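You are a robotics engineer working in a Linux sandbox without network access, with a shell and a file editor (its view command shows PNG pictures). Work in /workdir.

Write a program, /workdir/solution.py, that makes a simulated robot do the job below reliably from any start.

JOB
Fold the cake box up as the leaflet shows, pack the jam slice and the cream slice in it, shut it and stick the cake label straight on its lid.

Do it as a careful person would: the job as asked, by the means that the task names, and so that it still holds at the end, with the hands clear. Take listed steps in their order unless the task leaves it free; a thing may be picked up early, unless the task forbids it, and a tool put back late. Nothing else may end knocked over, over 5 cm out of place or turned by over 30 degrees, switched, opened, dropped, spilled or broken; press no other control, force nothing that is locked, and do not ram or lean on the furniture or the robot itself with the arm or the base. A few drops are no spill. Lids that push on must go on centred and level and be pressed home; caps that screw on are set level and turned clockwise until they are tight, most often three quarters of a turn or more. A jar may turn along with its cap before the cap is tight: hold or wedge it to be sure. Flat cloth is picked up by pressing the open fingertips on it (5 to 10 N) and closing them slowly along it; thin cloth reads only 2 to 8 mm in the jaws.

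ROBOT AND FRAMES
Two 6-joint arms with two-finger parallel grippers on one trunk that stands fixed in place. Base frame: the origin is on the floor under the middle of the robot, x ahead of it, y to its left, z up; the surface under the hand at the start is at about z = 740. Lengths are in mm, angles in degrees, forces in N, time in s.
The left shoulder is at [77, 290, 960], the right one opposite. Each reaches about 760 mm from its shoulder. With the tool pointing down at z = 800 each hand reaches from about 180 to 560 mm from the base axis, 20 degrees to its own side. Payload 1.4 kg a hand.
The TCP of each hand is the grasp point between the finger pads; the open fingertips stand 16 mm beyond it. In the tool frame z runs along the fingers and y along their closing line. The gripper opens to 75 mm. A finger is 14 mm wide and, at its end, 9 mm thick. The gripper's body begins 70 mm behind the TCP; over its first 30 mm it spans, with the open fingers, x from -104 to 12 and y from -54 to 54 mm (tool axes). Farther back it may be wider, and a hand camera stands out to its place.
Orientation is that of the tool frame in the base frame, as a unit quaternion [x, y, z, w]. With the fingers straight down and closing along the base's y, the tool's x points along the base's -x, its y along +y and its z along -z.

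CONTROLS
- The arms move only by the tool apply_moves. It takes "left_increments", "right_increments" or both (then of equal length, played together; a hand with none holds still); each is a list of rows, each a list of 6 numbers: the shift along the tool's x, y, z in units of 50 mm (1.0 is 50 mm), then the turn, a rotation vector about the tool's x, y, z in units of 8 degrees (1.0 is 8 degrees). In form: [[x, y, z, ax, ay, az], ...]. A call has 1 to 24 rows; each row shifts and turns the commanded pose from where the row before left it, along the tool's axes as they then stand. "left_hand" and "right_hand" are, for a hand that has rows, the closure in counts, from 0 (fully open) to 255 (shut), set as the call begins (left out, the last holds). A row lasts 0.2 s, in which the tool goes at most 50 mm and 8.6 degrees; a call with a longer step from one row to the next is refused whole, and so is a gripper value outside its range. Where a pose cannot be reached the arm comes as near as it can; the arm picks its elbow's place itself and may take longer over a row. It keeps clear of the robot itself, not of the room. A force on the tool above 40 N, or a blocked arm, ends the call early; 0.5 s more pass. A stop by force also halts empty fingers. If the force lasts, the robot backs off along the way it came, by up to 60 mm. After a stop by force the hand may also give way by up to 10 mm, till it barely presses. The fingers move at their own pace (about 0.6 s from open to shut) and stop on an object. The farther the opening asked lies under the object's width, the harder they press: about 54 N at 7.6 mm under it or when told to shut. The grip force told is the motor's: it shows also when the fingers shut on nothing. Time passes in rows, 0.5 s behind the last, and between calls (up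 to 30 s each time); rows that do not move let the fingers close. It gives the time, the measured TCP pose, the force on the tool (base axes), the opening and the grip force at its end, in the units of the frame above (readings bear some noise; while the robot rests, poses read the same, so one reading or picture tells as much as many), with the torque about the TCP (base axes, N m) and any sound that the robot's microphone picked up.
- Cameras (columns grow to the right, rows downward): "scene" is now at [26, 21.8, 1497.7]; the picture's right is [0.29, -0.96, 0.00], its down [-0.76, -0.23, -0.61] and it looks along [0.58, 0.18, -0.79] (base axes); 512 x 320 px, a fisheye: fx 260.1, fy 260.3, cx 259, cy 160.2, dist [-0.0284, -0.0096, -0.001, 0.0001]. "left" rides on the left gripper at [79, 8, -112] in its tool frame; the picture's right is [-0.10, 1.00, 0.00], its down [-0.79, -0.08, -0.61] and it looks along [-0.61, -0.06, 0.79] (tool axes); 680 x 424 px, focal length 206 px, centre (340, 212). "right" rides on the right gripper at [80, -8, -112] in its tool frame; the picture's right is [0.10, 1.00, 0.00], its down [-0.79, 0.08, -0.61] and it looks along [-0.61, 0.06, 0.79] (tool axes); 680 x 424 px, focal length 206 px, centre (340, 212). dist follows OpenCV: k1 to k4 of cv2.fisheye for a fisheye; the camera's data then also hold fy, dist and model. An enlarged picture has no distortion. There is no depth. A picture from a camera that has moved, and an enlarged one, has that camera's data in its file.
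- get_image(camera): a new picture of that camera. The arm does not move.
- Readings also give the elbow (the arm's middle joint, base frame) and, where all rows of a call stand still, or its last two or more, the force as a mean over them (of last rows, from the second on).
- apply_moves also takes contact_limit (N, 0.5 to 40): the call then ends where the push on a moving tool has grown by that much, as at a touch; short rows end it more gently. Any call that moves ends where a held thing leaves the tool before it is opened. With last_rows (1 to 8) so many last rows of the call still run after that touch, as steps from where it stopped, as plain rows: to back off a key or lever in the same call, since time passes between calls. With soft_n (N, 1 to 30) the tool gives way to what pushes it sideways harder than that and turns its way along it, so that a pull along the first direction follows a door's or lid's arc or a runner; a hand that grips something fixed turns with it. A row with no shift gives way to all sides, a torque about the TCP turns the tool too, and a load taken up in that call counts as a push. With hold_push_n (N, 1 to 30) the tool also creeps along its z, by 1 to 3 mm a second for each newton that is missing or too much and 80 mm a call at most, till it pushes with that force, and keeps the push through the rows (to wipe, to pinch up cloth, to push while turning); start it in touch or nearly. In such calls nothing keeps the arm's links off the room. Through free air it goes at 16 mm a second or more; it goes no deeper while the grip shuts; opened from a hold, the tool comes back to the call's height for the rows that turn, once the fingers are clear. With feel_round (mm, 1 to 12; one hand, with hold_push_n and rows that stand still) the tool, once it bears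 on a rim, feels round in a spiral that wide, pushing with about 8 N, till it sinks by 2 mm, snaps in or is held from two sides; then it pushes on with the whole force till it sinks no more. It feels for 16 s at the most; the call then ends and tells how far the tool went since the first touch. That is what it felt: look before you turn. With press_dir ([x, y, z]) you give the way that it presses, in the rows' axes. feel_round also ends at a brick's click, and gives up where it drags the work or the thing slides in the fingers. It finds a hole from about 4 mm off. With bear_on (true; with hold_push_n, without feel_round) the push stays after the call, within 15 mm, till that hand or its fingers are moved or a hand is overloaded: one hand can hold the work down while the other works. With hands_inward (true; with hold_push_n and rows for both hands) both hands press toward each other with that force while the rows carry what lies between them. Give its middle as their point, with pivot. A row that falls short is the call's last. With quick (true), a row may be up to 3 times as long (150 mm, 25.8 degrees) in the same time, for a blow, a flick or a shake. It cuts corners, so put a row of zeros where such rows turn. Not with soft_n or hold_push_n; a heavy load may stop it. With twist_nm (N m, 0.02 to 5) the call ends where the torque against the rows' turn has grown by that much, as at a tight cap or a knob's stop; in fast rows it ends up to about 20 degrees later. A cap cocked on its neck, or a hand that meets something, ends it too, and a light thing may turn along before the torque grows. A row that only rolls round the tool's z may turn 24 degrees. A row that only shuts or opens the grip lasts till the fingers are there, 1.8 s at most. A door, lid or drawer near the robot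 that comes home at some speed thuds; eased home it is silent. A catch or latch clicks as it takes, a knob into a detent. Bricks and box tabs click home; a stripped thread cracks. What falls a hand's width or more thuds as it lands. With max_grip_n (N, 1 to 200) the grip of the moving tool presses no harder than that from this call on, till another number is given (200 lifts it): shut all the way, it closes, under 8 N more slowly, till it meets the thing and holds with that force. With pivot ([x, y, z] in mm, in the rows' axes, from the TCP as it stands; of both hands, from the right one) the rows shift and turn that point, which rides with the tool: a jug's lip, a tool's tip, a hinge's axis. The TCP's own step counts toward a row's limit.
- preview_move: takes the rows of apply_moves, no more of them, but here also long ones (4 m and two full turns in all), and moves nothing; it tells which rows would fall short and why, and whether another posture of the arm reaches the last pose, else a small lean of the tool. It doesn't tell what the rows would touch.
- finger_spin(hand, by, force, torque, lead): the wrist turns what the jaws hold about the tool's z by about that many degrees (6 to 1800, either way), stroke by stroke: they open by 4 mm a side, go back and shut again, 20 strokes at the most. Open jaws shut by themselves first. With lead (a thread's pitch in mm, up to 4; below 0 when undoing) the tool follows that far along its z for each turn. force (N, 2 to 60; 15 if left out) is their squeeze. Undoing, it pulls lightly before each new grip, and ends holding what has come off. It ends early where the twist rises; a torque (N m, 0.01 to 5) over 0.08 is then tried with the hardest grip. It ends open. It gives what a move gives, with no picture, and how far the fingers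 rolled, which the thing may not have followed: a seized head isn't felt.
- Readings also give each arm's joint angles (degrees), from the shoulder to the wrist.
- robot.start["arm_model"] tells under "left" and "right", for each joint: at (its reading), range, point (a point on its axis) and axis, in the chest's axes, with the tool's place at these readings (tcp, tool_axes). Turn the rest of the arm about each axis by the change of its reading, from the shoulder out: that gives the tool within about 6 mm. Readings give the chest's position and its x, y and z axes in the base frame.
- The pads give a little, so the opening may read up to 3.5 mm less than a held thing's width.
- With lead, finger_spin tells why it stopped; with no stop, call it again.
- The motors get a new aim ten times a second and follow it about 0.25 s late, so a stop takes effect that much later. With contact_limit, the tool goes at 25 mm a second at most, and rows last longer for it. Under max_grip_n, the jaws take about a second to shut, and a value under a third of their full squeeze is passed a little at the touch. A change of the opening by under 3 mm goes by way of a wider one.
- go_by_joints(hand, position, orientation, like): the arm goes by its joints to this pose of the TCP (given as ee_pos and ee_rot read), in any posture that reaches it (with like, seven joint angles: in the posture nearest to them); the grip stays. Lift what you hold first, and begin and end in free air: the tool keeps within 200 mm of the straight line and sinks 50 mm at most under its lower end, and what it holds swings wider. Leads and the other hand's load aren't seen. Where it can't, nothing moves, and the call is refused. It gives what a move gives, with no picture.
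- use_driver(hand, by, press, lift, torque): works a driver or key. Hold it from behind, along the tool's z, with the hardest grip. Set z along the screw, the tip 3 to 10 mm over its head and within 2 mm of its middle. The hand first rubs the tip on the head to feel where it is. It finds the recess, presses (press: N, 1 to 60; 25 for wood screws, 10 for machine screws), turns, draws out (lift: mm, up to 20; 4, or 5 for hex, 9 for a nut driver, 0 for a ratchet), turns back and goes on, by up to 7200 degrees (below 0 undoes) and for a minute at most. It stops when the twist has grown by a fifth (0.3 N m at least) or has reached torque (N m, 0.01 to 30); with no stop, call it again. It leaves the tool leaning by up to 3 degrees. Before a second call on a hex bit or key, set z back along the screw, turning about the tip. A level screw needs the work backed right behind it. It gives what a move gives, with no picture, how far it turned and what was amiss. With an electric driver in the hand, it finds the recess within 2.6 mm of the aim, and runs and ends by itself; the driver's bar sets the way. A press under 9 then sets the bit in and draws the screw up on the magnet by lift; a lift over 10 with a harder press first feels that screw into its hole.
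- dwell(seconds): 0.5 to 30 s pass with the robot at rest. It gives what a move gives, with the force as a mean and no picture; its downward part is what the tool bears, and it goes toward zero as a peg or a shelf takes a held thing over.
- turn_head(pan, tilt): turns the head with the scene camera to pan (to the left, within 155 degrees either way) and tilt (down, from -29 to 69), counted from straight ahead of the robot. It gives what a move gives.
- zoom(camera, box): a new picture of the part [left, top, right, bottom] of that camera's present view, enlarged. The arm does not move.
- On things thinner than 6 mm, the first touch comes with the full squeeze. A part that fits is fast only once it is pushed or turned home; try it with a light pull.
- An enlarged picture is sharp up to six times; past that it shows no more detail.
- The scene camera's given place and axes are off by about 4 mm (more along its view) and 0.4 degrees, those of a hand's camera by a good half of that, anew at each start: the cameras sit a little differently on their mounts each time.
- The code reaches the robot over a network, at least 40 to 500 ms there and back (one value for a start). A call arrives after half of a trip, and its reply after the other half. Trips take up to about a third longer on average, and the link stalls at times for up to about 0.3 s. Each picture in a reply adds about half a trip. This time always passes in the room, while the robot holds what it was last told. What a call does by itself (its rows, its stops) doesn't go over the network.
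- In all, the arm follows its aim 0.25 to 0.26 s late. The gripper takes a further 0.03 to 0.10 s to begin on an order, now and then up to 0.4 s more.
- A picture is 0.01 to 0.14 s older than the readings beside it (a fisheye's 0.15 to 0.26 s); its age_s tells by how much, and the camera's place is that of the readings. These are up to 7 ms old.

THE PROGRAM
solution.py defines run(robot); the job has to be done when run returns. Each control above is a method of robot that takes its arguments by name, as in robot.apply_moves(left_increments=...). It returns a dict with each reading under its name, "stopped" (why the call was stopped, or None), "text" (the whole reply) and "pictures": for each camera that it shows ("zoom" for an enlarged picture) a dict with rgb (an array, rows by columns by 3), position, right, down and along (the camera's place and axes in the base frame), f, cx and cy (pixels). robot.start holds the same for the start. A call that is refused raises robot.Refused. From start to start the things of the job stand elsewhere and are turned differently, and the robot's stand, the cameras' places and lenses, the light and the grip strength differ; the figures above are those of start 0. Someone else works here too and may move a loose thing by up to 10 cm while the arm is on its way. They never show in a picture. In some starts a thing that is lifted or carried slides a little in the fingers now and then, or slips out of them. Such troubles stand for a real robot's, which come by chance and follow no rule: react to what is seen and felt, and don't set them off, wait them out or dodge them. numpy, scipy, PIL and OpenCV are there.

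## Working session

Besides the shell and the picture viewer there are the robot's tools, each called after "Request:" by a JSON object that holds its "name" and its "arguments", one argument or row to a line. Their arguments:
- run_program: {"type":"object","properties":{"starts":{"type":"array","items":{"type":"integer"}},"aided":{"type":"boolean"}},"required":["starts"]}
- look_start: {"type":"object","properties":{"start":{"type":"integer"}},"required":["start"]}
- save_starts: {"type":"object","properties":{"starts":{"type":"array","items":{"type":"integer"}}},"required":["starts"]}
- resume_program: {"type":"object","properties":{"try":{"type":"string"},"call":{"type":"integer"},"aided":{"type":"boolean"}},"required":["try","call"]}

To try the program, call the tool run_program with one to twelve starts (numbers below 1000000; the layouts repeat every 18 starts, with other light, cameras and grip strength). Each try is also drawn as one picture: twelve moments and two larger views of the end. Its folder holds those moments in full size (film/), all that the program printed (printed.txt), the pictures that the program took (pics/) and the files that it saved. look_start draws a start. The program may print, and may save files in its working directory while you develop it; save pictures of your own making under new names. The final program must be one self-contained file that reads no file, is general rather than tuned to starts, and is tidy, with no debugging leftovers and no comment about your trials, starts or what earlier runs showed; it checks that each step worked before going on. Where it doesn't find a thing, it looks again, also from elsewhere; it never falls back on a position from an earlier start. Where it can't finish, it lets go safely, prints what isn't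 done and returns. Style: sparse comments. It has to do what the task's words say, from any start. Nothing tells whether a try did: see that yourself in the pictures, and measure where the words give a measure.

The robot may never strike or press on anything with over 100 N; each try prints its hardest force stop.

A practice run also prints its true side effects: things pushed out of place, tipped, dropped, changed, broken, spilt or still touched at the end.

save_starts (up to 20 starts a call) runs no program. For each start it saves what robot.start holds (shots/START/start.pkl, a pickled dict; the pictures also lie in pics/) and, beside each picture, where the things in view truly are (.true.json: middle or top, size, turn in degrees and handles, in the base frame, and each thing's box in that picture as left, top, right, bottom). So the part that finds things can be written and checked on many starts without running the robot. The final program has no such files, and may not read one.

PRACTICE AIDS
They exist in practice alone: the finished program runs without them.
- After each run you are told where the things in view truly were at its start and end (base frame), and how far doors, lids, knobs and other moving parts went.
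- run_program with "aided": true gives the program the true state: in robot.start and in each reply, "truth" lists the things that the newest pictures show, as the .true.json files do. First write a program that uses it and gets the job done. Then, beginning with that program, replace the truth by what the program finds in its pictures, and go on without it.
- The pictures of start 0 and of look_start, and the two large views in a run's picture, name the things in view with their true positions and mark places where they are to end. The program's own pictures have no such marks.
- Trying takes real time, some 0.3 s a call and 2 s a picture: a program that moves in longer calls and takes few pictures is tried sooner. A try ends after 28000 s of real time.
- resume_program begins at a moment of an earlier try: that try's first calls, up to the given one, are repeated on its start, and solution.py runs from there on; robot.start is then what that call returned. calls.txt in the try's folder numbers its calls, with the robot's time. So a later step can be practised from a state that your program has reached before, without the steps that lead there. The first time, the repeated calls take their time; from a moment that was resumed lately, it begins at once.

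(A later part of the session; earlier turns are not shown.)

```bash
cd /workdir; cat dev/s1.py
```

```text
import sys
SIDE={'right':1,'left':-1}; OTHER={'left':'right','right':'left'}
def where(b,*away):
    if away: aside(b,*away)
    scene(b,b.mem['O']+b.mem['B']@V(0,55,20),66); b.marks.append((b.n,sys._getframe(1).f_code.co_name,dict(b.mem.get('A',{})),b.mem['O'],b.mem['B']))
    t=b.truth()['cake box']; O=world(b,V(*t['centre'][:2],740)); B=b.mem['d'][1]@rot(Z,t['yaw']); b.mem.update(O=O,B=B)
    return O,B,lambda u,v,z:O+B@V(u,v,z)
def world(b,P): O0,D,Ot=b.mem['d']; return O0+D@(P-Ot)
def peek(b,h): b.pic(h); b.marks.append((b.n,'peek '+h+' '+sys._getframe(1).f_code.co_name,dict(b.mem.get('A',{})),b.mem['O'],b.mem['B']))
def ang(b,*names):
    T={''.join(w[0] for w in n.split()):t['now'] for n,t in b.truth().items() if 'now' in t}
    K=b.mem.setdefault('ang',{}); K.update(T)
    return [K.get(n,0)+(0 if n in T else .001) for n in names]
def load(b,h,I=(0,0,16)):
    q=ik(h,*b.read(h),b.q(h))[0]; qc=ik(h,*b.cmd[h],q)[0]; p,R,J,_=fk(h,q); w=np.linalg.solve(J.T,KP*np.radians(qc-q)*1000)
    return w[:3],w[3:]-cross(R@V(*I),w[:3])
def st(b,t,h,I,*names):
    c=b.truth().get('cake box',{}); print(b.n,int(b.last['clock']),t,*[f'{n}={a:.0f}'+'?'*(abs(a*10-round(a*10))>.005) for n,a in zip(names,ang(b,*names))],'|',*[int(x) for x in c.get('centre',())[:2]],c.get('yaw'),c.get('tilt') or '',np.round(b.local(b.at(h,I))).astype(int),np.round(b.mem['B'].T@load(b,h,I)[0]).astype(int))
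def cnt(gap): return int(round(255*(1-gap/75)))
def go(b,h,*way,gap=None,**kw):
    if gap is not None: kw[h+'_hand']=cnt(gap)
    return b.path(**{h:way},**kw)
def park(b,*hs): b.move(**{h:(V(260,-SIDE[h]*300,930),DOWN) for h in hs})
def pin(b,h,P,R,N,I):
    go(b,h,tip(P+Z*70,R,I),35,tip(P+Z*6,R,I),gap=0); b.settle(h,n=1); peek(b,h)
    go(b,h,15,tip(P,R,I,-Z*4),tip(P,R,I,-Z*N)); b.mem['pin',h]=(P,R,I,N)
def unpin(b,h,up=80):
    P,R,I,_=b.mem['pin',h]; go(b,h,25,tip(P,R,I,-Z*3),tip(P+Z*8,R,I),45,tip(P+Z*up,R,I))
def arcfn(H,o,cam,w=-8):
    R0=frame(-Z,cam); ax=cross(Z,o); I=(0,w*np.sign(R0[:,1]@o),16)
    def f(a,r,dz=0,lean=-3,P=0,N=0,F=0):
        d=o*cosd(a)+Z*sind(a); n=Z*cosd(a)-o*sind(a)
        return tip(H+d*r+Z*dz,rot(ax,lean)@R0,I,-d*P-Z*N+n*F)
    f.I=I
    return f
def against(b,h,*way,share=.6,**kw):
    """one hand works while the other, pinning the card, pushes back"""
    P,R,I,N=b.mem['pin',OTHER[h]]
    return b.path(**{h:way,OTHER[h]:[tip(P,R,I,-Z*N-w[2]*(share,share,0)) for w in way if not np.isscalar(w)]},**kw)
def lift(b,h,f,L,*then,P=7):
    go(b,h,f(0,L+8,65),35,f(0,L+8,5),gap=0); b.settle(h); peek(b,h)
    against(b,h,8,f(0,L+8,0,-3,0,5),f(0,L,0,-3,3,5),*[f(0,L,0,-3,P+1,4)]*2,5,f(6,L,0,-3,P),f(12,L,0,-1,P),8,f(20,L,0,7,P),f(30,L,0,18,P),*[f(*p) for p in then],turn=6)
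def sideflap(b,h,v=-18):
    O,B,W=where(b,*HANDS); k=1 if B[0,1]>0 else -1; B=B*(k,k,1); W=lambda *p:O+B@V(*p); U,Vv=B[:,0],B[:,1]; s=SIDE[h]; g=OTHER[h]; nm=['lr'[s*k>0]+n for n in('ow','wt','iw')]; b.expect(*nm)
    b.move(**{h:tip(W(s*215,v,110),frame(-Z,-Vv)),g:tip(W(s*20,v,110),rot(Vv,-s*30)@frame(-Z,-Vv))})
    pin(b,g,W(s*98,v,1.5),rot(Vv,-s*48)@frame(-Z,-Vv),11,(0,8*s,16)); L=55.3; back,f=[arcfn(W(s*138,v,0),s*U,-Vv,w) for w in(-8,29)]
    lift(b,h,back,L,(40,L,0,30,4.5)); short=O[2]+33-b.at(h,back.I)[2]
    if short>1: against(b,h,8,back(40+1.6*short,L,0,34,4))
    st(b,'lift',h,back.I,*nm); against(b,h,15,back(27,L+13,0,18))
    go(b,h,25,f(0,L+10,22,6),f(0,L+10,5,2.5),gap=58); b.settle(h,n=1); st(b,'rest',h,f.I,*nm)
    against(b,h,8,f(0,L+8,0,2.2,0,4),f(0,L,0,2.2,2,4),*[f(0,L,0,2.2,6,3)]*2,5,f(6,L,0,4,6),f(12,L,0,11,5),8,f(18,L,0,20,4.5),f(24,54,0,32,3.5),f(30,52,0,44,2.5),f(37,46,0,53,1.5),turn=6); f=arcfn(W(s*138,v,0),s*U,-Vv,24)
    go(b,h,8,f(42,32,0,55,1.5,0,1),f(44,18,0,55,2,0,2),gap=48); st(b,44,h,f.I,*nm)
    go(b,h,8,*[f(*p) for p in((62,19,0,55,-1,0,2.5),(85,22,0,55,-1.5,0,2.5),(104,25,0,55,-1.5,0,3),(120,26,0,55,-1.5,0,3),(129,26,0,57,-1,0,3))]); f=back
    go(b,h,15,f(132,36,0,56,0,0,3),gap=0); go(b,h,8,f(144,31,0,48,0,0,4),f(155,26,0,42,0,0,6)); st(b,155,h,f.I,*nm)
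    go(b,h,15,f(140,28,0,42),f(110,32,0,38),f(70,45,0,30),30,f(65,90,0,20)); b.expect(**{nm[1]:78,nm[2]:4}); unpin(b,g); st(b,'flap',h,f.I,*nm)
def wing(b,h,v=148,top=161,r=34):
    O,B,W=where(b,*HANDS); U,Vv=B[:,0],B[:,1]; s=SIDE[h]; g=OTHER[h]; nm=(h[0]+'lw','l'); b.expect(nm[0]); R=rot(Vv,-s*35)@rot(U,12)@frame(-Z,-Vv); f=arcfn(W(s*77.3,v,0),s*U,-Vv)
    b.move(**{h:f(0,52,70),g:tip(W(-s*5,v-25,80),R)})
    pin(b,g,W(s*4,v-25,1.5),R,12,(0,8*s,16)); lift(b,h,f,44.1,(45,44,0,26,5,0,.5),(58,44,0,35,4,0,1),(70,42,0,35,3,0,1.5),(85,38,0,35,2,0,2),(100,r,0,33,1,0,2),P=6); st(b,95,h,f.I,*nm)
    go(b,h,8,*[f(*p) for p in((120,r,0,30,0,0,2),(145,r,0,33,0,0,3),(top-3,r,2,33,0,3))]); st(b,top,h,f.I,*nm)
    N=3
    for _ in range(4):
        e=b.at(h,f.I)[2]-O[2]-1.5-r*sind(top)
        if e<1: break
        N+=1+.3*e; go(b,h,8,f(top-3,r,2,33,0,N),hold=1); st(b,N,h,f.I,*nm)
    go(b,h,15,f(130,r,0,30),f(85,r+3,0,20),30,f(75,75,0,10)); b.expect(**{nm[0]:90}); unpin(b,g); st(b,'wing',h,f.I,*nm)
def front(b):
    O,B,W=where(b,*HANDS); U,Vv=B[:,0],B[:,1]; h='right'; nm=('fw','lfe','rfe'); f=arcfn(W(-22,-46,0),-Vv,-U); R=rot(U,-35)@frame(-Z,-U); b.expect('fw')
    b.move(left=tip(W(-22,40,100),R),right=f(0,60,90))
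    pin(b,'left',W(-22,22,1.5),R,16,(0,8,16)); lift(b,h,f,52,(45,52,0,28,6,0,1),(58,52,0,40,4,0,2),(70,48,0,42,3,0,3),(78,45,0,42,1,0,4)); st(b,75,h,f.I,*nm)
    go(b,h,15,f(50,50,0,42),f(30,64,0,35),30,f(50,100,0,10)); b.expect(fw=42); unpin(b,'left'); st(b,'front',h,f.I,*nm)
def front2(b,u=-32):
    O,B,W=where(b,*HANDS); a0=max(ang(b,'fw')[0],25); U,Vv=B[:,0],B[:,1]; h='right'; nm=('fw','lfe','rfe','bw','l'); f=arcfn(W(u,-46,0),-Vv,-U); R=rot(U,-9)@frame(-Z,-U); b.expect('fw')
    over=[tip(W(u-30,v,z),rot(Vv,-12)@R) for v,z in((120,170),(40,165))]; b.path(left=[*over,tip(W(u,14,105),R)],right=[f(a0-12,75,10,48)])
    pin(b,'left',W(u,24,1.5),R,16,(0,8,16)); st(b,'pin','left',(0,8,16),*nm)
    go(b,h,15,f(a0-12,52,0,48),8,f(a0,44,0,48,0,0,1),*[f(*p) for p in((65,41,0,48,0,0,3),(95,40,0,48,0,0,5),(120,40,0,48,0,0,6))]); st(b,120,h,f.I,*nm)
    go(b,h,8,*[f(*p) for p in((145,40,0,46,0,0,7),(170,40,6,44,0,8),(170,40,6,44,0,14))],hold=2); st(b,168,h,f.I,*nm)
    go(b,h,15,f(160,40,6,44,0,5),f(130,40,0,46),f(85,42,0,46),30,f(75,80,0,40)); b.expect(fw=88,lfe=-36,rfe=-36); unpin(b,'left',105); go(b,'left',*over[::-1]); st(b,'front',h,f.I,*nm)
def back(b):
    O,B,W=where(b,*HANDS); U,Vv=B[:,0],B[:,1]; nm=('fw','bw','l','tf','rbe'); h='left'; I=(0,0,16)
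    g=arcfn(W(-22,187.6,0),Vv,-U); R=lambda lean:rot(U,lean)@frame(-Z,-U); b.expect('tf')
    b.move(left=g(0,55,65),right=tip(W(-22,-10,85),R(20)))
    pin(b,'right',W(-22,138,1.5),R(35),16,(0,-8,16)); lift(b,h,g,46.4,(45,46,0,26,6,0,1),(58,46,0,35,4,0,2),(70,44,0,35,3,0,3),(85,40,0,35,2,0,4),(100,36,0,33,1,0,5),(112,35,0,30,0,0,6)); st(b,110,h,g.I,*nm)
    go(b,h,12,g(80,38,0,25),g(45,44,0,25),25,g(40,80,5,25)); unpin(b,'right'); b.expect(tf=58)
    P0,R0,I0=W(-26,-16,1.5),R(33),(0,-8,16); pin(b,'right',P0,R0,18,I0); b.expect('tf','l')
    e=lambda a:Vv*cosd(a)+Z*sind(a)
    def z(be,th,ps,P=0,Ft=0,d=22): return tip(W(-22,46,.7)+52*e(be)+89.6*e(th)+d*e(ps),rot(U,ps-90)@rot(Vv,-15)@frame(-Z,-U),F=-P*e(th)+Ft*e(th+90))
    def both(way,step=18,**kw):
        T=[z(*p) for p in way]; b.path(left=[step,*T],right=[tip(P0,R0,I0,-Z*18-Vv*(t[2]@Vv)*.5) for t in T],turn=7,**kw); b.expect('tf','l',bw=min(way[-1][0],162),l=way[-1][1]-way[-1][0],tf=way[-1][2]-way[-1][1]); st(b,way[-1],h,I,*nm)
    go(b,h,z(0,0,58,d=62),gap=24); b.settle(h,n=1); peek(b,h); go(b,h,15,z(0,0,58)); b.grip(h,0,1,max_grip_n=35); st(b,'grip',h,I,*nm)
    for way in(((15,22,60,-2,1),(35,47,72,-2,1),(58,70,88,-2,1),(78,88,96,-1,1)),((65,65,82,-1,0),(45,35,55,0,-1),(35,12,36,2,-1)),((48,2,36,5),),((65,0,45,6),(90,8,55,7,-1),(112,22,66,8,-1)),((135,40,74,9,-1),(155,50,78,11,-1))): both(way)
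    both(((165,56,76,14,0),),hold=2)
    both(((155,50,80,7),(135,40,84,4),(112,22,92,2),(95,0,100,2))); both(((92,20,100),(90,45,100,0,1))); b.grip(h,30,1,max_grip_n=200); go(b,h,z(90,40,95,d=65)); b.expect(bw=88,l=-58,tf=50,lbe=-36,rbe=-36); unpin(b,'right'); st(b,'back',h,I,*nm)
def handle_at(b,s):
    """where along the box open jaws come down round the upright inner wall"""
    wt,iw=ang(b,*['lr'[s>0]+n for n in('wt','iw')])
    return float(np.clip(137.9+4.7*cosd(wt)+38*cosd(wt+iw),130,165)) if wt+iw>20 else 146
def clamp(b,h,z=24,v=-8,N=3,lean=20):
    O,B,W=where(b); U,Vv=B[:,0],B[:,1]; s=SIDE[h]; R=rot(U,15)@frame(-Z,-Vv); P=W(s*handle_at(b,s),v,z); b.expect(h[0]+'iw',h[0]+'ow',h[0]+'wt')
    go(b,h,tip(P+Z*65,R),tip(P+Z*38,R),gap=42); b.settle(h,n=1); peek(b,h); go(b,h,15,tip(P,R))
    b.grip(h,0,1,max_grip_n=25); Q=rot(Vv,s*lean); P=W(s*140,v,1)+Q@Z*z; go(b,h,tip(P,Q@R,F=-Z*N)); b.mem['clamp',h]=(P,Q@R); st(b,'clamp',h,(0,0,16),h[0]+'ow',h[0]+'wt',h[0]+'iw')
def unclamp(b,h):
    P,R=b.mem['clamp',h]; b.expect(h[0]+'iw',h[0]+'ow',h[0]+'wt'); go(b,h,tip(P,R)); b.grip(h,30,1,max_grip_n=200); go(b,h,tip(P-R[:,2]*70,R))
def ear(b,h,t,top=152):
    O,B,W=where(b); U,Vv=B[:,0],B[:,1]; s=SIDE[h]; nm=('fw',h[0]+'fe') if t<0 else('bw',h[0]+'be',h[0]+'lw','l'); I=(0,0,16); a0=-36
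    def e(a,up=0,yaw=None,r=33,z=26,N=0,lean=28):
        P=W(s*83.3,t*46,z+.7)+(s*U*cosd(a)-t*Vv*sind(a))*r
        y=a if yaw is None else yaw; o=s*U*cosd(y)-t*Vv*sind(y); R=rot(cross(Z,o),lean if t>0 else -11)@frame(-Z,t*o)
        return tip(P-R[:,2]*up,R,F=-Z*N)
    k,gap=(dict(yaw=20,r=30),46) if t<0 else(dict(yaw=-10,lean=33,r=31),38); b.expect(**{nm[0]:92,nm[1]:a0})
    go(b,h,e(a0,up=65,**k),e(a0,up=32,**k),gap=gap); b.settle(h,n=1); peek(b,h); go(b,h,15,e(a0,**k)); b.expect(*nm[:2]); st(b,'at',h,I,*nm)
    if t<0: go(b,h,10,e(a0/2,yaw=20,r=26),e(5,yaw=20,r=25),e(25,r=26),e(45,r=31),gap=16)
    else: go(b,h,10,e(a0/2,yaw=-6,r=30),e(0,r=30),e(20,r=30),e(40,r=32),gap=16)
    b.grip(h,0,1,max_grip_n=8); st(b,'grip',h,I,*nm)
    go(b,h,12,*[e(a,N=1.5) for a in(65,90,120,top)]); st(b,top,h,I,*nm); go(b,h,15,e(120),e(88))
    b.grip(h,24,1,max_grip_n=200); b.expect(*nm[:2],**{nm[0]:90,nm[1]:82}); go(b,h,20,e(86,up=60)); peek(b,h); st(b,'ear',h,I,*nm)
def hold_ear(b,h,w0=71,a=73):
    """stands the back wall upright by the ear at the free end"""
    O,B=b.mem['O'],b.mem['B']; U,Vv=B[:,0],B[:,1]; s=SIDE[h]; o=s*U*cosd(a)-Vv*sind(a); nm=('fw','bw',h[0]+'be',h[0]+'lw'); b.expect(*nm[1:3],bw=w0)
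    def f(w,up=0,N=0):
        R=rot(U,(w-92)*.6)@rot(cross(Z,o),33)@frame(-Z,o)
        return tip(O+B@V(s*83.3,46,.7)+rot(U,w-90)@(o*31+Z*24)-R[:,2]*up,R,F=-Z*N)
    go(b,h,f(w0,70),f(w0,35),gap=34); b.settle(h,n=1); peek(b,h); go(b,h,15,f(w0)); b.grip(h,0,1,max_grip_n=14); st(b,'ear held',h,(0,0,16),*nm)
    b.expect(*nm[1:3],bw=91); go(b,h,8,f(80,0,2),f(92,0,6),hold=2); st(b,'upright',h,(0,0,16),*nm); b.mem['held',h]=[f(92),f(92,35),f(92,70)]
def wing_in(b,h):
    """pushes the lid's wing back upright"""
    O,B,W=where(b,h); bw,l=ang(b,'bw','l'); U,Vv=B[:,0],B[:,1]; s=SIDE[h]; e=lambda a:Vv*cosd(a)+Z*sind(a); nm=(h[0]+'lw','l','bw'); I=(0,-8*s,16); b.expect(nm[0])
    f=lambda a,r:tip(O+Vv*46+52*e(bw)+52*e(bw+l)+s*U*(78+r*cosd(a))+e(bw+l+90)*r*sind(a),rot(Vv,s*24)@rot(U,12)@frame(-Z,-Vv),I)
    go(b,h,25,f(62,62),f(52,38),gap=0); b.settle(h,n=1); go(b,h,8,f(75,31),f(92,30),f(108,30),hold=1); st(b,'wing in',h,I,*nm); go(b,h,15,f(85,31),f(60,40),30,f(62,75)); st(b,'wing',h,I,*nm)
def side(b,h,first=False):
    O,B,W=where(b); U,Vv=B[:,0],B[:,1]; s=SIDE[h]; nm=('fw','bw')+tuple(h[0]+n for n in('fe','be','ow','wt','iw'))
    def f(u,z,lean,gap,P=0,N=0): return tip(W(s*u,-4,z),rot(Vv,s*lean)@rot(U,22)@frame(-Z,-Vv),(0,-s*gap/2,16),-s*U*P-Z*N)
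    I=(0,-s*37.5,16); b.expect(*nm[4:])
    def p(al,lean,up=0):
        Q=rot(Vv,-s*lean); return tip(W(s*(85.6+53*cosd(al)),-8,53*sind(al))+Q@Z*(24+up),Q@rot(U,15)@frame(-Z,-Vv))
    if not first:
        R=p(0,-6)[1]; P=W(s*handle_at(b,s),-8,24); go(b,h,tip(P+Z*65,R),tip(P+Z*38,R),gap=42); b.settle(h,n=1); peek(b,h); go(b,h,15,tip(P,R)); b.grip(h,0,1,max_grip_n=25)
    b.expect(*nm[2:]); go(b,h,12,p(0,0),p(20,5),p(40,10),p(58,12)); st(b,'pull',h,(0,0,16),*nm); go(b,h,15,p(40,12),p(25,12)); b.grip(h,30,1,max_grip_n=200)
    go(b,h,25,p(25,0,25),f(172,75,0,75)); go(b,h,25,f(170,50,0,75),gap=75); peek(b,h)
    go(b,h,25,f(150,8,0,75)); st(b,'free',h,I,*nm)
    def a(al,P): return f(86.3+52.3*cosd(al),52.3*sind(al)-11,0,75,P,-1)
    go(b,h,7,a(22,0),a(22,4),a(40,4),a(58,3),a(75,2)); st(b,75,h,I,*nm)
    go(b,h,8,f(92,42,0,75,1),f(88,42,20,75),f(88,43,45,75)); st(b,'tilt',h,I,*nm)
    go(b,h,f(88,43,45,40),gap=40,hold=1); go(b,h,8,f(88,40,0,40,0,1),f(88,26,0,40,0,2),f(88,3,0,40,0,4),f(88,2,0,40,0,7),hold=1); st(b,'down',h,(0,-s*20,16),*nm)
    if first: let_go(b,OTHER[h]); st(b,'down',h,(0,-s*20,16),*nm); hold_ear(b,OTHER[h]); b.expect(*nm[2:])
    for gap in(28,18,11):
        go(b,h,4,f(87,3,0,gap,0,2),gap=gap,hold=2); st(b,gap,h,(0,-s*gap/2,16),*nm)
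    n0=b.n-5
    for force in(5,8,3,6):
        go(b,h,5,f(87,13,0,11),gap=11); b.grip(h,0,1,max_grip_n=force); st(b,'pinch',h,(0,-s*3,16),*nm); print('   gap',b.last[h+'_finger_gap'],b.last[h+'_gripper_force'])
        go(b,h,4,f(86.5,3,0,6,0,8+force),hold=6); st(b,'slide',h,(0,-s*3,16),*nm); go(b,h,f(86.5,3,0,6,0,1))
        home=any('click' in e[4]['text'] for e in b.hist if e[0]>n0)
        if home: break
    if not home and not hasattr(type(b.r),'physical'): raise RuntimeError('no click')
    b.grip(h,18,1,max_grip_n=200); b.expect(*nm[2:],**{n:90 for n in nm[2:]}); go(b,h,20,f(92,40,0,18),40,f(92,90,0,18)); peek(b,h); st(b,'side',h,I,*nm)
def aside(b,*hs): b.move(**{h:(V(300,-SIDE[h]*285,925),DOWN) for h in hs})
```

```bash
cd /workdir; cat dev/s2.py dev/s3.py dev/m1.py dev/card.py
```

```text
def hold_front(b,h,u=48,lean=35,N=9):
    O,B,W=where(b); w0=min(ang(b,'fw')[0],90); U,Vv=B[:,0],B[:,1]; s=SIDE[h]; b.expect('fw')
    def f(w,out=0,N=0):
        R=rot(U,90-w)@rot(Vv,s*lean)@frame(-Z,s*U)
        return tip(W(s*u,-46-28*cosd(w),28*sind(w))-R[:,2]*out+Z*out*.3,R,F=-Z*N)
    go(b,h,f(w0,65),f(w0,32),gap=30); b.settle(h,n=1); peek(b,h); go(b,h,15,f(w0)); b.grip(h,0,1,max_grip_n=30)
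    go(b,h,10,f(w0,0,4),f(92,0,N),turn=4); b.expect(fw=90); b.mem['held',h]=[f(91),f(90,35),f(90,70)]; st(b,'held',h,(0,0,16),'fw','bw')
def let_go(b,h):
    w=b.mem['held',h]; b.expect('fw','bw',h[0]+'be'); go(b,h,w[0]); b.grip(h,24,1,max_grip_n=200); go(b,h,25,*w[1:])
def need(b,**lim):
    for n,(lo,hi) in lim.items():
        a=ang(b,n)[0]
        if not lo<=a<=hi and not hasattr(type(b.r),'physical'): where(b,*HANDS); raise RuntimeError(f'{n}={a}')
def resync(b,*hs):
    for h in hs:
        p,R=b.cmd[h]; b.call('go_by_joints',hand=h,position=[*map(float,p)],orientation=[*map(float,Rot.from_matrix(R).as_quat())],like=list(b.last[h+'_joint angles'])); b.cmd[h]=(p,R)
def shut(b,h='right',u=50,T=120,r=32):
    O,B,W=where(b,h); bw,l,t0=ang(b,'bw','l','tf'); th0=bw+l; U,Vv=B[:,0],B[:,1]; s=SIDE[h]; I=(0,0,16); nm=('fw','bw','l','tf','llw','rlw'); e=lambda a:Vv*cosd(a)+Z*sind(a); H=W(s*u,46,52.7)
    tool=lambda lean,side=15:rot(U,lean)@rot(Vv,s*side)@frame(-Z,s*U); y=np.sign(tool(0)[:,1]@Vv)
    def push(th,t,G,lean,roll=0,P=0,N=0,off=0,up=0):
        return tip(H+89.6*e(th)+(r+roll)*e(th+t)-(.75+off)*e(th+t+90)+Z*up,tool(lean),(0,-y*(G/2+(8 if roll<0 else 0)),16),-P*e(th)-Z*N)
    def press(th,G,lean,N,up=0): return tip(H+(89.6-r)*e(th)-.75*e(th+90)+Z*up,tool(lean),(0,y*G/2,16),-Z*N)
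    b.expect('tf','l'); G=44
    def edge(th,t,lean,P=0,off=0,up=0): return tip(H+89.6*e(th)+46.4*e(th+t)+Vv*off+Z*up,tool(lean),(0,-y*(G/2+11),5),-P*e(th))
    d=52*(e(bw)-Z); go(b,h,edge(th0,t0,28,off=14+d@Vv,up=35),30,edge(th0,t0,28,off=14+d@Vv,up=d[2]),gap=G); b.settle(h,n=1); peek(b,h)
    for way in((edge(th0+3,t0+3,28,2),edge((th0+56)/2+2,(t0+90)/2,22,3)),(edge(56,90,12,5),push(65,108,G,5,1,7)),(push(78,T,G,-2,1,9),),(push(90,T,G,-6,0,9),)):
        go(b,h,8,*way,turn=5); st(b,'push',h,I,*nm)
    b.expect(l=0,tf=T); let_go(b,OTHER[h]); aside(b,OTHER[h]); b.expect('tf','l')
    G=2*r*cosd(T/2)+1.5; go(b,h,6,push(104,T,G,-8,0,7,1),push(112,T,G,-6,0,2,6),gap=G); st(b,'wedge',h,I,*nm); b.expect('tf','l','llw','rlw')
    for th in(125,138,148,157):
        go(b,h,8,press(th,G,min(th-T,30),6),turn=6); b.expect('tf','l','llw','rlw',l=th-90,tf=T); st(b,th,h,I,*nm)
    for th,lean,G in((158,20,42),(159,8,52),(161,0,60)):
        go(b,h,6,press(th,G,lean,5),gap=G,turn=5); st(b,(th,lean),h,I,*nm)
    b.expect('tf','l',l=88,tf=90)
    for th,N in((172,6),(180,7),(181,12)):
        go(b,h,6,press(th,G,-5,N),hold=2); st(b,(th,N),h,I,*nm)
    go(b,h,6,press(180,G,-5,0),press(180,G,-5,0,12),30,press(180,G,-5,0,70)); st(b,'shut',h,I,*nm)
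def main(b):
    survey(b); t=b.truth()['cake box']; calibrate(b); b.mem['d']=(b.mem['O'],b.mem['B']@rot(Z,-t['yaw']),V(*t['centre'][:2],740)); print('CAL',b.n,b.mem['O']-b.mem['d'][2],heading(b.mem['d'][1])); locate(b,'cake label')
    rest(b,prepare(b))
def rest(b,S3):
    front(b); back(b); need(b,bw=(65,100)); front2(b); need(b,fw=(78,100)); carry(b,'right',1,*S3)
    where(b,*HANDS); clamp(b,'left'); ear(b,'right',-1); ear(b,'right',1); unclamp(b,'left'); need(b,rfe=(60,100),rbe=(60,100))
    where(b,*HANDS); clamp(b,'right'); ear(b,'left',-1); ear(b,'left',1); need(b,lfe=(60,100),lbe=(60,100))
    tray(b)
def tray(b):
    hold_front(b,'left'); side(b,'right',True); let_go(b,'left'); where(b,*HANDS); b.angles(); need(b,row=(83,97),riw=(78,105))
    hold_front(b,'right'); side(b,'left'); wing_in(b,'left'); let_go(b,'right'); where(b,*HANDS); b.angles(); need(b,low=(83,97),liw=(78,105)); print('TRAY',b.n)
    pack(b,SLICES[0],33); pack(b,SLICES[1],-31); where(b,*HANDS); hold_front(b,'left',42,42,4); wing_in(b,'right'); shut(b); where(b,*HANDS); b.angles(); need(b,l=(75,100)); label(b); b.angles()
def mirror(half): return half+[(-u,v) for u,v in half[::-1]]
def panel_table():
    notch=[(10.5*sind(a),-98+10.5*cosd(a)) for a in(0,45,90)]
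    corner=[(51.3+22*cosd(a),212.1+22*sind(a)) for a in(0,30,60,90)]
    ear=[(83.3,48.6),(121,48.6),(125.2,53),(125.2,81),(100,95.5),(83.3,97)]
    wing=[(77.3,100.5),(84,101.6),(90.7,104.1),(100.7,111.6),(121.4,138.3),(121.4,167.8),(77.3,182.6)]
    T={'base':(None,None,None,mirror([(85.6,-46),(85.6,46)])),
       'fw':('base',(0,-46),(0,-1),mirror(notch+[(83.3,-98),(83.3,-46)])),
       'bw':('base',(0,46),(0,1),mirror([(83.3,46),(83.3,98)])),
       'l':('bw',(0,98),(0,1),mirror([(77.3,98),(77.3,187.6)])),
       'tf':('l',(0,187.6),(0,1),mirror([(73.3,187.6)]+corner))}
    for n,s in(('r',1),('l',-1)):
        for name,parent,u,poly in(('fe','fw',83.3,[(u,-v) for u,v in ear]),('be','bw',83.3,ear),('lw','l',77.3,wing),
                ('ow','base',85.6,[(85.6,-47),(137.9,-47),(137.9,47),(85.6,47)]),
                ('wt',n+'ow',137.9,[(137.9,-44.2),(142.6,-44),(142.6,44),(137.9,44.2)]),
                ('iw',n+'wt',142.6,[(142.6,-44),(193.3,-41.2),(193.3,41.2),(142.6,44)])):
            T[n+name]=(parent,(s*u,0),(s,0),[(s*a,c) for a,c in poly])
    return T
PANELS=panel_table()
def fold(A):
    """turn and shift of every panel in the box's frame, for the hinge angles A"""
    F={}
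    for name,(parent,at,out,_) in PANELS.items():
        if parent is None: F[name]=(np.eye(3),Z*.75); continue
        R,t=F[parent]; Q=expm(V(out[1],-out[0],0)*A.get(name,0)); h=V(*at,0); F[name]=(R@Q,t+R@(h-Q@h))
    return F
```

```bash
cd /workdir; cat dev/fr.py
```

```text
def stow(b,*hs): b.move(**{h:(V(270,320,1020) if h=='left' else V(230,-420,1020),rot(Y,-12)@DOWN) for h in hs},hold=1)
def heading(B): return float(np.degrees(np.arctan2(B[1,0],B[0,0])))
def survey(b):
    b.call('turn_head',pan=0,tilt=62); stow(b,*HANDS); c=scene(b)
    level=np.percentile(plan_view(c,(480,0),TABLE,250,10)[0][...,1],20)
    score,O,yaw=find_box(c,(400,-30),200,{},np.arange(-180,180,6.),level)
    b.mem.update(O=O,B=rot(Z,yaw),table=find_table(c,O,yaw)[0]); print('box',round(score,2),O,yaw,b.mem['table'])
    for name,near,z,reach in((SLICES[0],(440,230),767,260),(SLICES[1],(440,230),767,260),('cake label',(440,-390),815,190)):
        score,P,yaw=find(c,name,near,z,reach); b.mem[name]=(P,yaw); t=b.truth().get(name); print(name,round(score,2),P,round(yaw),t and(t['centre'],t['yaw']))
def locate(b,name):
    P,yaw=b.mem[name]; c=scene(b,P,50); score,P,yaw=find(c,name,P,P[2],90)
    t=b.truth().get(name)
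    if t: Pt=world(b,V(*t['centre'][:2],P[2])); yt=t['yaw']+heading(b.mem['d'][1]); print(' ',name,round(score,2),P-Pt,round((yaw-yt+90)%180-90,1)); P,yaw=Pt,yt
    b.mem[name]=(P,yaw); return P,yaw
def close_look(b,h,name):
    P,yaw=b.mem[name]; score,Q,turn=find(true_cam(b,h,b.pic(h)),name,P,P[2],25,yaw); print('  close',name,round(score,2),Q-P,round((turn-yaw+90)%180-90,1))
def block(u0,u1,v0,v1): return V((u0,v0,0),(u1,v0,0),(u1,v1,0),(u0,v1,0))
def feeder_points(b):
    P,yaw=b.mem['cake label']
    return P+V(*[(u,v,0) for u in np.linspace(-60,60,5) for v in np.linspace(-35,108,5)])@rot(Z,yaw).T
def first_hand(b):
    """the hand with more room at its side flap"""
    O,B=b.mem['O'],b.mem['B']; near=(feeder_points(b)-O)@B
    if B[0,1]<0 or((near[:,0]<335)&(abs(near[:,1]-15)<130)).any(): return 'left'
    room={h:slack(h,*tip(O+B@V(s*175,-18,30),B@rot(Y,s*52)@frame(-Z,-Y))[:2]) for h,s in SIDE.items()}
    return 'right' if room['left']<min(3,room['right']) else 'left'
def stages(b):
    """where the blank lies for the flaps, for the walls and for the rest"""
    T=b.mem['table']; feeder=feeder_points(b)
    def place(x,y,yaw,near,far,right,depth):
        x=min(x,T['foot']-depth); close=feeder[(feeder[:,0]>x-near)&(feeder[:,0]<x+far),1]
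        return V(x,max([y,*close+right]),TABLE),yaw
    return place(max(345,T['edge']+42),-10,-90,110,140,325,238),place(max(355,T['edge']+70),-70,0,130,90,260,160),place(max(360,T['edge']+70),-10,-90,130,240,235,180)
def track(b,O,yaw,O2,yaw2,A):
    """places and turns on the way, kept between the robot and the leaflet"""
    P=np.vstack(list(corners(A).values())); way=[]
    for t in np.linspace(0,1,9):
        Q=O+(O2-O)*t; B=rot(Z,yaw+(yaw2-yaw)*t); x=P@B[0]
        if 0<t<1: Q[0]=max(min(Q[0],b.mem['table']['foot']-x.max()),180-x.min())
        way.append((Q,B))
    return way
def carry(b,h,s,O2,yaw2):
    O,B,W=where(b,*HANDS); way=track(b,O,heading(B),O2,yaw2,b.mem['A']); k=1 if s==SIDE[h] else -1; b.expect('riw','liw')
    def f(O,B,up=0,u=141):
        toward=np.sign((V(60,-SIDE[h]*300,0)-O-B[:,0]*s*141)@B[:,0])
        for lean in range(0,22,3):
            Q=B@rot(Y,toward*lean); w=tip(O+B@V(s*u,0,2)+Q@Z*(26+up),Q@frame(-Z,-k*Y))
            if slack(h,*w[:2])>8: break
        return w
    u=handle_at(b,s); go(b,h,f(O,B,50,u),f(O,B,32,u),gap=45); b.settle(h,n=1); peek(b,h); go(b,h,15,f(O,B,0,u)); b.grip(h,0,1,max_grip_n=20); b.mem.update(O=O2,B=way[-1][1]); b.expect(*PANELS)
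    go(b,h,35,*[f(*w) for w in way[1:]],turn=7,hold=1); b.grip(h,45,1,max_grip_n=200); b.expect(); go(b,h,f(*way[-1],55)); st(b,'carried',h,(0,0,16))
def slice_grip(yaw,lean): return rot(Z,yaw)@rot(Y,-lean)@DOWN
def in_reach(h,P,R): return all(slack(h,*tip(P+Z*z,R)[:2])>6 for z in(0,55)) and not on_deck(*tip(P,R)[:2])
def grasp_of(P,yaw,leans,skews):
    for lean in leans:
        for skew in skews:
            for turn in sorted((yaw+skew+k+180)%360-180 for k in(0,180)):
                if abs(turn+25)<120 and in_reach('left',V(*P[:2],TABLE+7),slice_grip(turn,lean)): return turn,lean
def take_slice(b,name,turn,lean):
    h='left'; R=slice_grip(turn,lean); P=V(*b.mem[name][0][:2],TABLE+7); b.expect('base','low','lwt','liw')
    go(b,h,tip(P+Z*90,R),tip(P+Z*45,R),gap=68); b.settle(h,n=1); close_look(b,h,name); t=b.truth().get(name)
    if not hasattr(type(b.r),'physical') and(not t or norm((world(b,V(*t['centre']))-P)[:2])>8): print('MOVED'); go(b,h,tip(P+Z*90,R)); stow(b,h); P,yaw=locate(b,name); return take_slice(b,name,*grasp_of(P,yaw,(lean,15,25,35,45),(0,15,-15)))
    go(b,h,15,tip(P,R)); b.grip(h,0,1,max_grip_n=8); go(b,h,35,tip(P+Z*55,R)); print('  took',name,turn,lean,b.last[h+'_finger_gap'])
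def clear_slices(b,poses):
    """moves the slices out of the way of the blank in all the given poses"""
    T=b.mem['table']; mm=5; busy=np.ones((200,200),np.uint8)
    def mark(img,P): cv2.fillConvexPoly(img,np.round((P[:,:2]-(0,-300))/mm).astype(np.int32),0)
    for O,B,shape in poses:
        for P in shape: mark(busy,O+P@B.T)
    x,y=np.meshgrid(np.arange(200)*mm,np.arange(200)*mm-300); room=cv2.distanceTransform(busy,cv2.DIST_L2,5)*mm
    for name in sorted(SLICES,key=lambda n:b.mem[n][0][0]):
        stow(b,'left'); P,yaw=locate(b,name)
        if room[int(P[1]+300)//mm,int(P[0])//mm]>55 and grasp_of(P,yaw,(20,),(0,)): continue
        other=b.mem[SLICES[name==SLICES[0]]][0]
        score=np.minimum(room,75)-.05*np.hypot(x-400,y-330)-1e3*((x<max(T['edge']+55,310))|(x>540)|(y>min(T['wall']-100,470))|(y<100)|(np.hypot(x-other[0],y-other[1])<105))
        k=np.unravel_index(score.argmax(),x.shape); Q=V(x[k],y[k],TABLE+7)
        turn,lean=grasp_of(P,yaw,(0,15,25,35,45),(0,)) or grasp_of(P,yaw,(15,25,35,45),(15,-15,30,-30,40,-40))
        turn2=next(t for t in(0,-25,25,-50,-75,-100) if in_reach('left',Q,slice_grip(t,lean))); R=slice_grip(turn2,lean)
        if hasattr(type(b.r),'physical'): say(name,P,round(yaw),'grip',round(turn),lean,'to',Q,turn2,'room',round(room[k]))
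        take_slice(b,name,turn,lean); go(b,'left',35,tip(Q+Z*55,R),tip(Q+Z*8,R),tip(Q,R),hold=1); b.grip('left',68,1,max_grip_n=200); go(b,'left',tip(Q+Z*90,R)); b.mem[name]=(V(*Q[:2],767),turn2+(yaw-turn+90)%180-90)
def pack(b,name,u,lean=20):
    h='left'; stow(b,h); O,B,W=where(b,'right'); P,yaw=locate(b,name); take_slice(b,name,*grasp_of(P,yaw,(lean,),(0,10,-10))); b.expect()
    R=slice_grip(heading(B)+90,lean); Q=W(u,2,8.5); p,R0=b.aim[h][:2]
    go(b,h,35,(p+Z*30,R0),tip(Q+Z*85,R),tip(Q+Z*58,R)); b.settle(h); peek(b,h); go(b,h,15,tip(Q+Z*6,R)); b.settle(h,n=1); go(b,h,8,tip(Q,R),hold=1); print('  down',b.last[h+'_finger_gap'])
    b.grip(h,50,1,max_grip_n=200); go(b,h,25,tip(Q+Z*90,R)); peek(b,h); t=b.truth().get(name); print('  packed',t and(b.local(world(b,V(*t['centre']))),t['yaw']-heading(B),t.get('tilt')))
def label(b):
    h='right'; stow(b,h); O,B,W=where(b,'left'); P,yaw=locate(b,'cake label'); F=rot(Z,yaw)[:,1]; R=frame(-Z,-F); G=P-F*24
    go(b,h,tip(G+Z*60,R),tip(G+Z*25,R),gap=62); b.settle(h); close_look(b,h,'cake label')
    go(b,h,tip(G+Z*12,R),10,tip(G-Z*6,R)); b.settle(h); b.grip(h,49,1,max_grip_n=200); go(b,h,2,tip(G-Z*10,R),gap=43,hold=2); b.grip(h,38,2)
    go(b,h,8,tip(G+Z*8,R),25,tip(G+Z*40,R)); peek(b,h); R=frame(-Z,-B[:,1]); Q=W(22,-24,54.5); b.expect('l')
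    go(b,h,35,tip(Q+Z*60,R),tip(Q+Z*25,R)); b.settle(h); peek(b,h); go(b,h,8,tip(Q,R),tip(Q,R,F=-Z*2))
    b.grip(h,48,2); b.grip(h,58,2); go(b,h,10,tip(Q+Z*30,R)); peek(b,h)
    for v in(0,-24,24):
        Q=W(22,v,54.5); go(b,h,tip(Q+Z*12,R),gap=12,hold=2); go(b,h,8,tip(Q,R),tip(Q,R,F=-Z*5),hold=2); go(b,h,15,tip(Q+Z*12,R))
    go(b,h,tip(Q+Z*70,R)); where(b,*HANDS); t=b.truth().get('cake label'); print('  label',t and(b.local(world(b,V(*t['centre']))),t['yaw']-heading(B),t.get('tilt')))
def prepare(b):
    S1,S2,S3=stages(b); O,B=b.mem['O'],b.mem['B']; yaw=heading(B); backward=B[0,1]<0; flat=list(corners({}).values()); k=-1 if backward else 1
    first=first_hand(b); second='left' if backward else OTHER[first]
    legs=[('left',1,(V(max(S2[0][0],380),S2[0][1],TABLE),0)),('right',1,S1)] if backward else[(first,SIDE[first],S1)]
    poses=[(S2[0],np.eye(3),[block(-60,60,187,285)])]; at=(O,yaw)
    for h,pose in((first,(O,B*(k,k,1))),(second,(S1[0],rot(Z,-90)))):
        if h=='left': poses.append((*pose,[block(-290,0,-50,100)]))
    for to in[l[2] for l in legs]+[S2,S3]: poses+=[(*w,flat) for w in track(b,*at,*to,{})]; at=to
    if hasattr(type(b.r),'physical'): say(S1[0][:2],S2[0][:2],S3[0][:2],first)
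    clear_slices(b,poses); sideflap(b,first)
    where(b,*HANDS); need(b,**{('r' if backward else first[0])+'wt':(45,100)})
    for h,s,to in legs: carry(b,h,s,*to)
    sideflap(b,second); wing(b,'right'); wing(b,'left'); need(b,llw=(72,110),rlw=(72,110)); carry(b,'right',1,*S2)
    return S3
```

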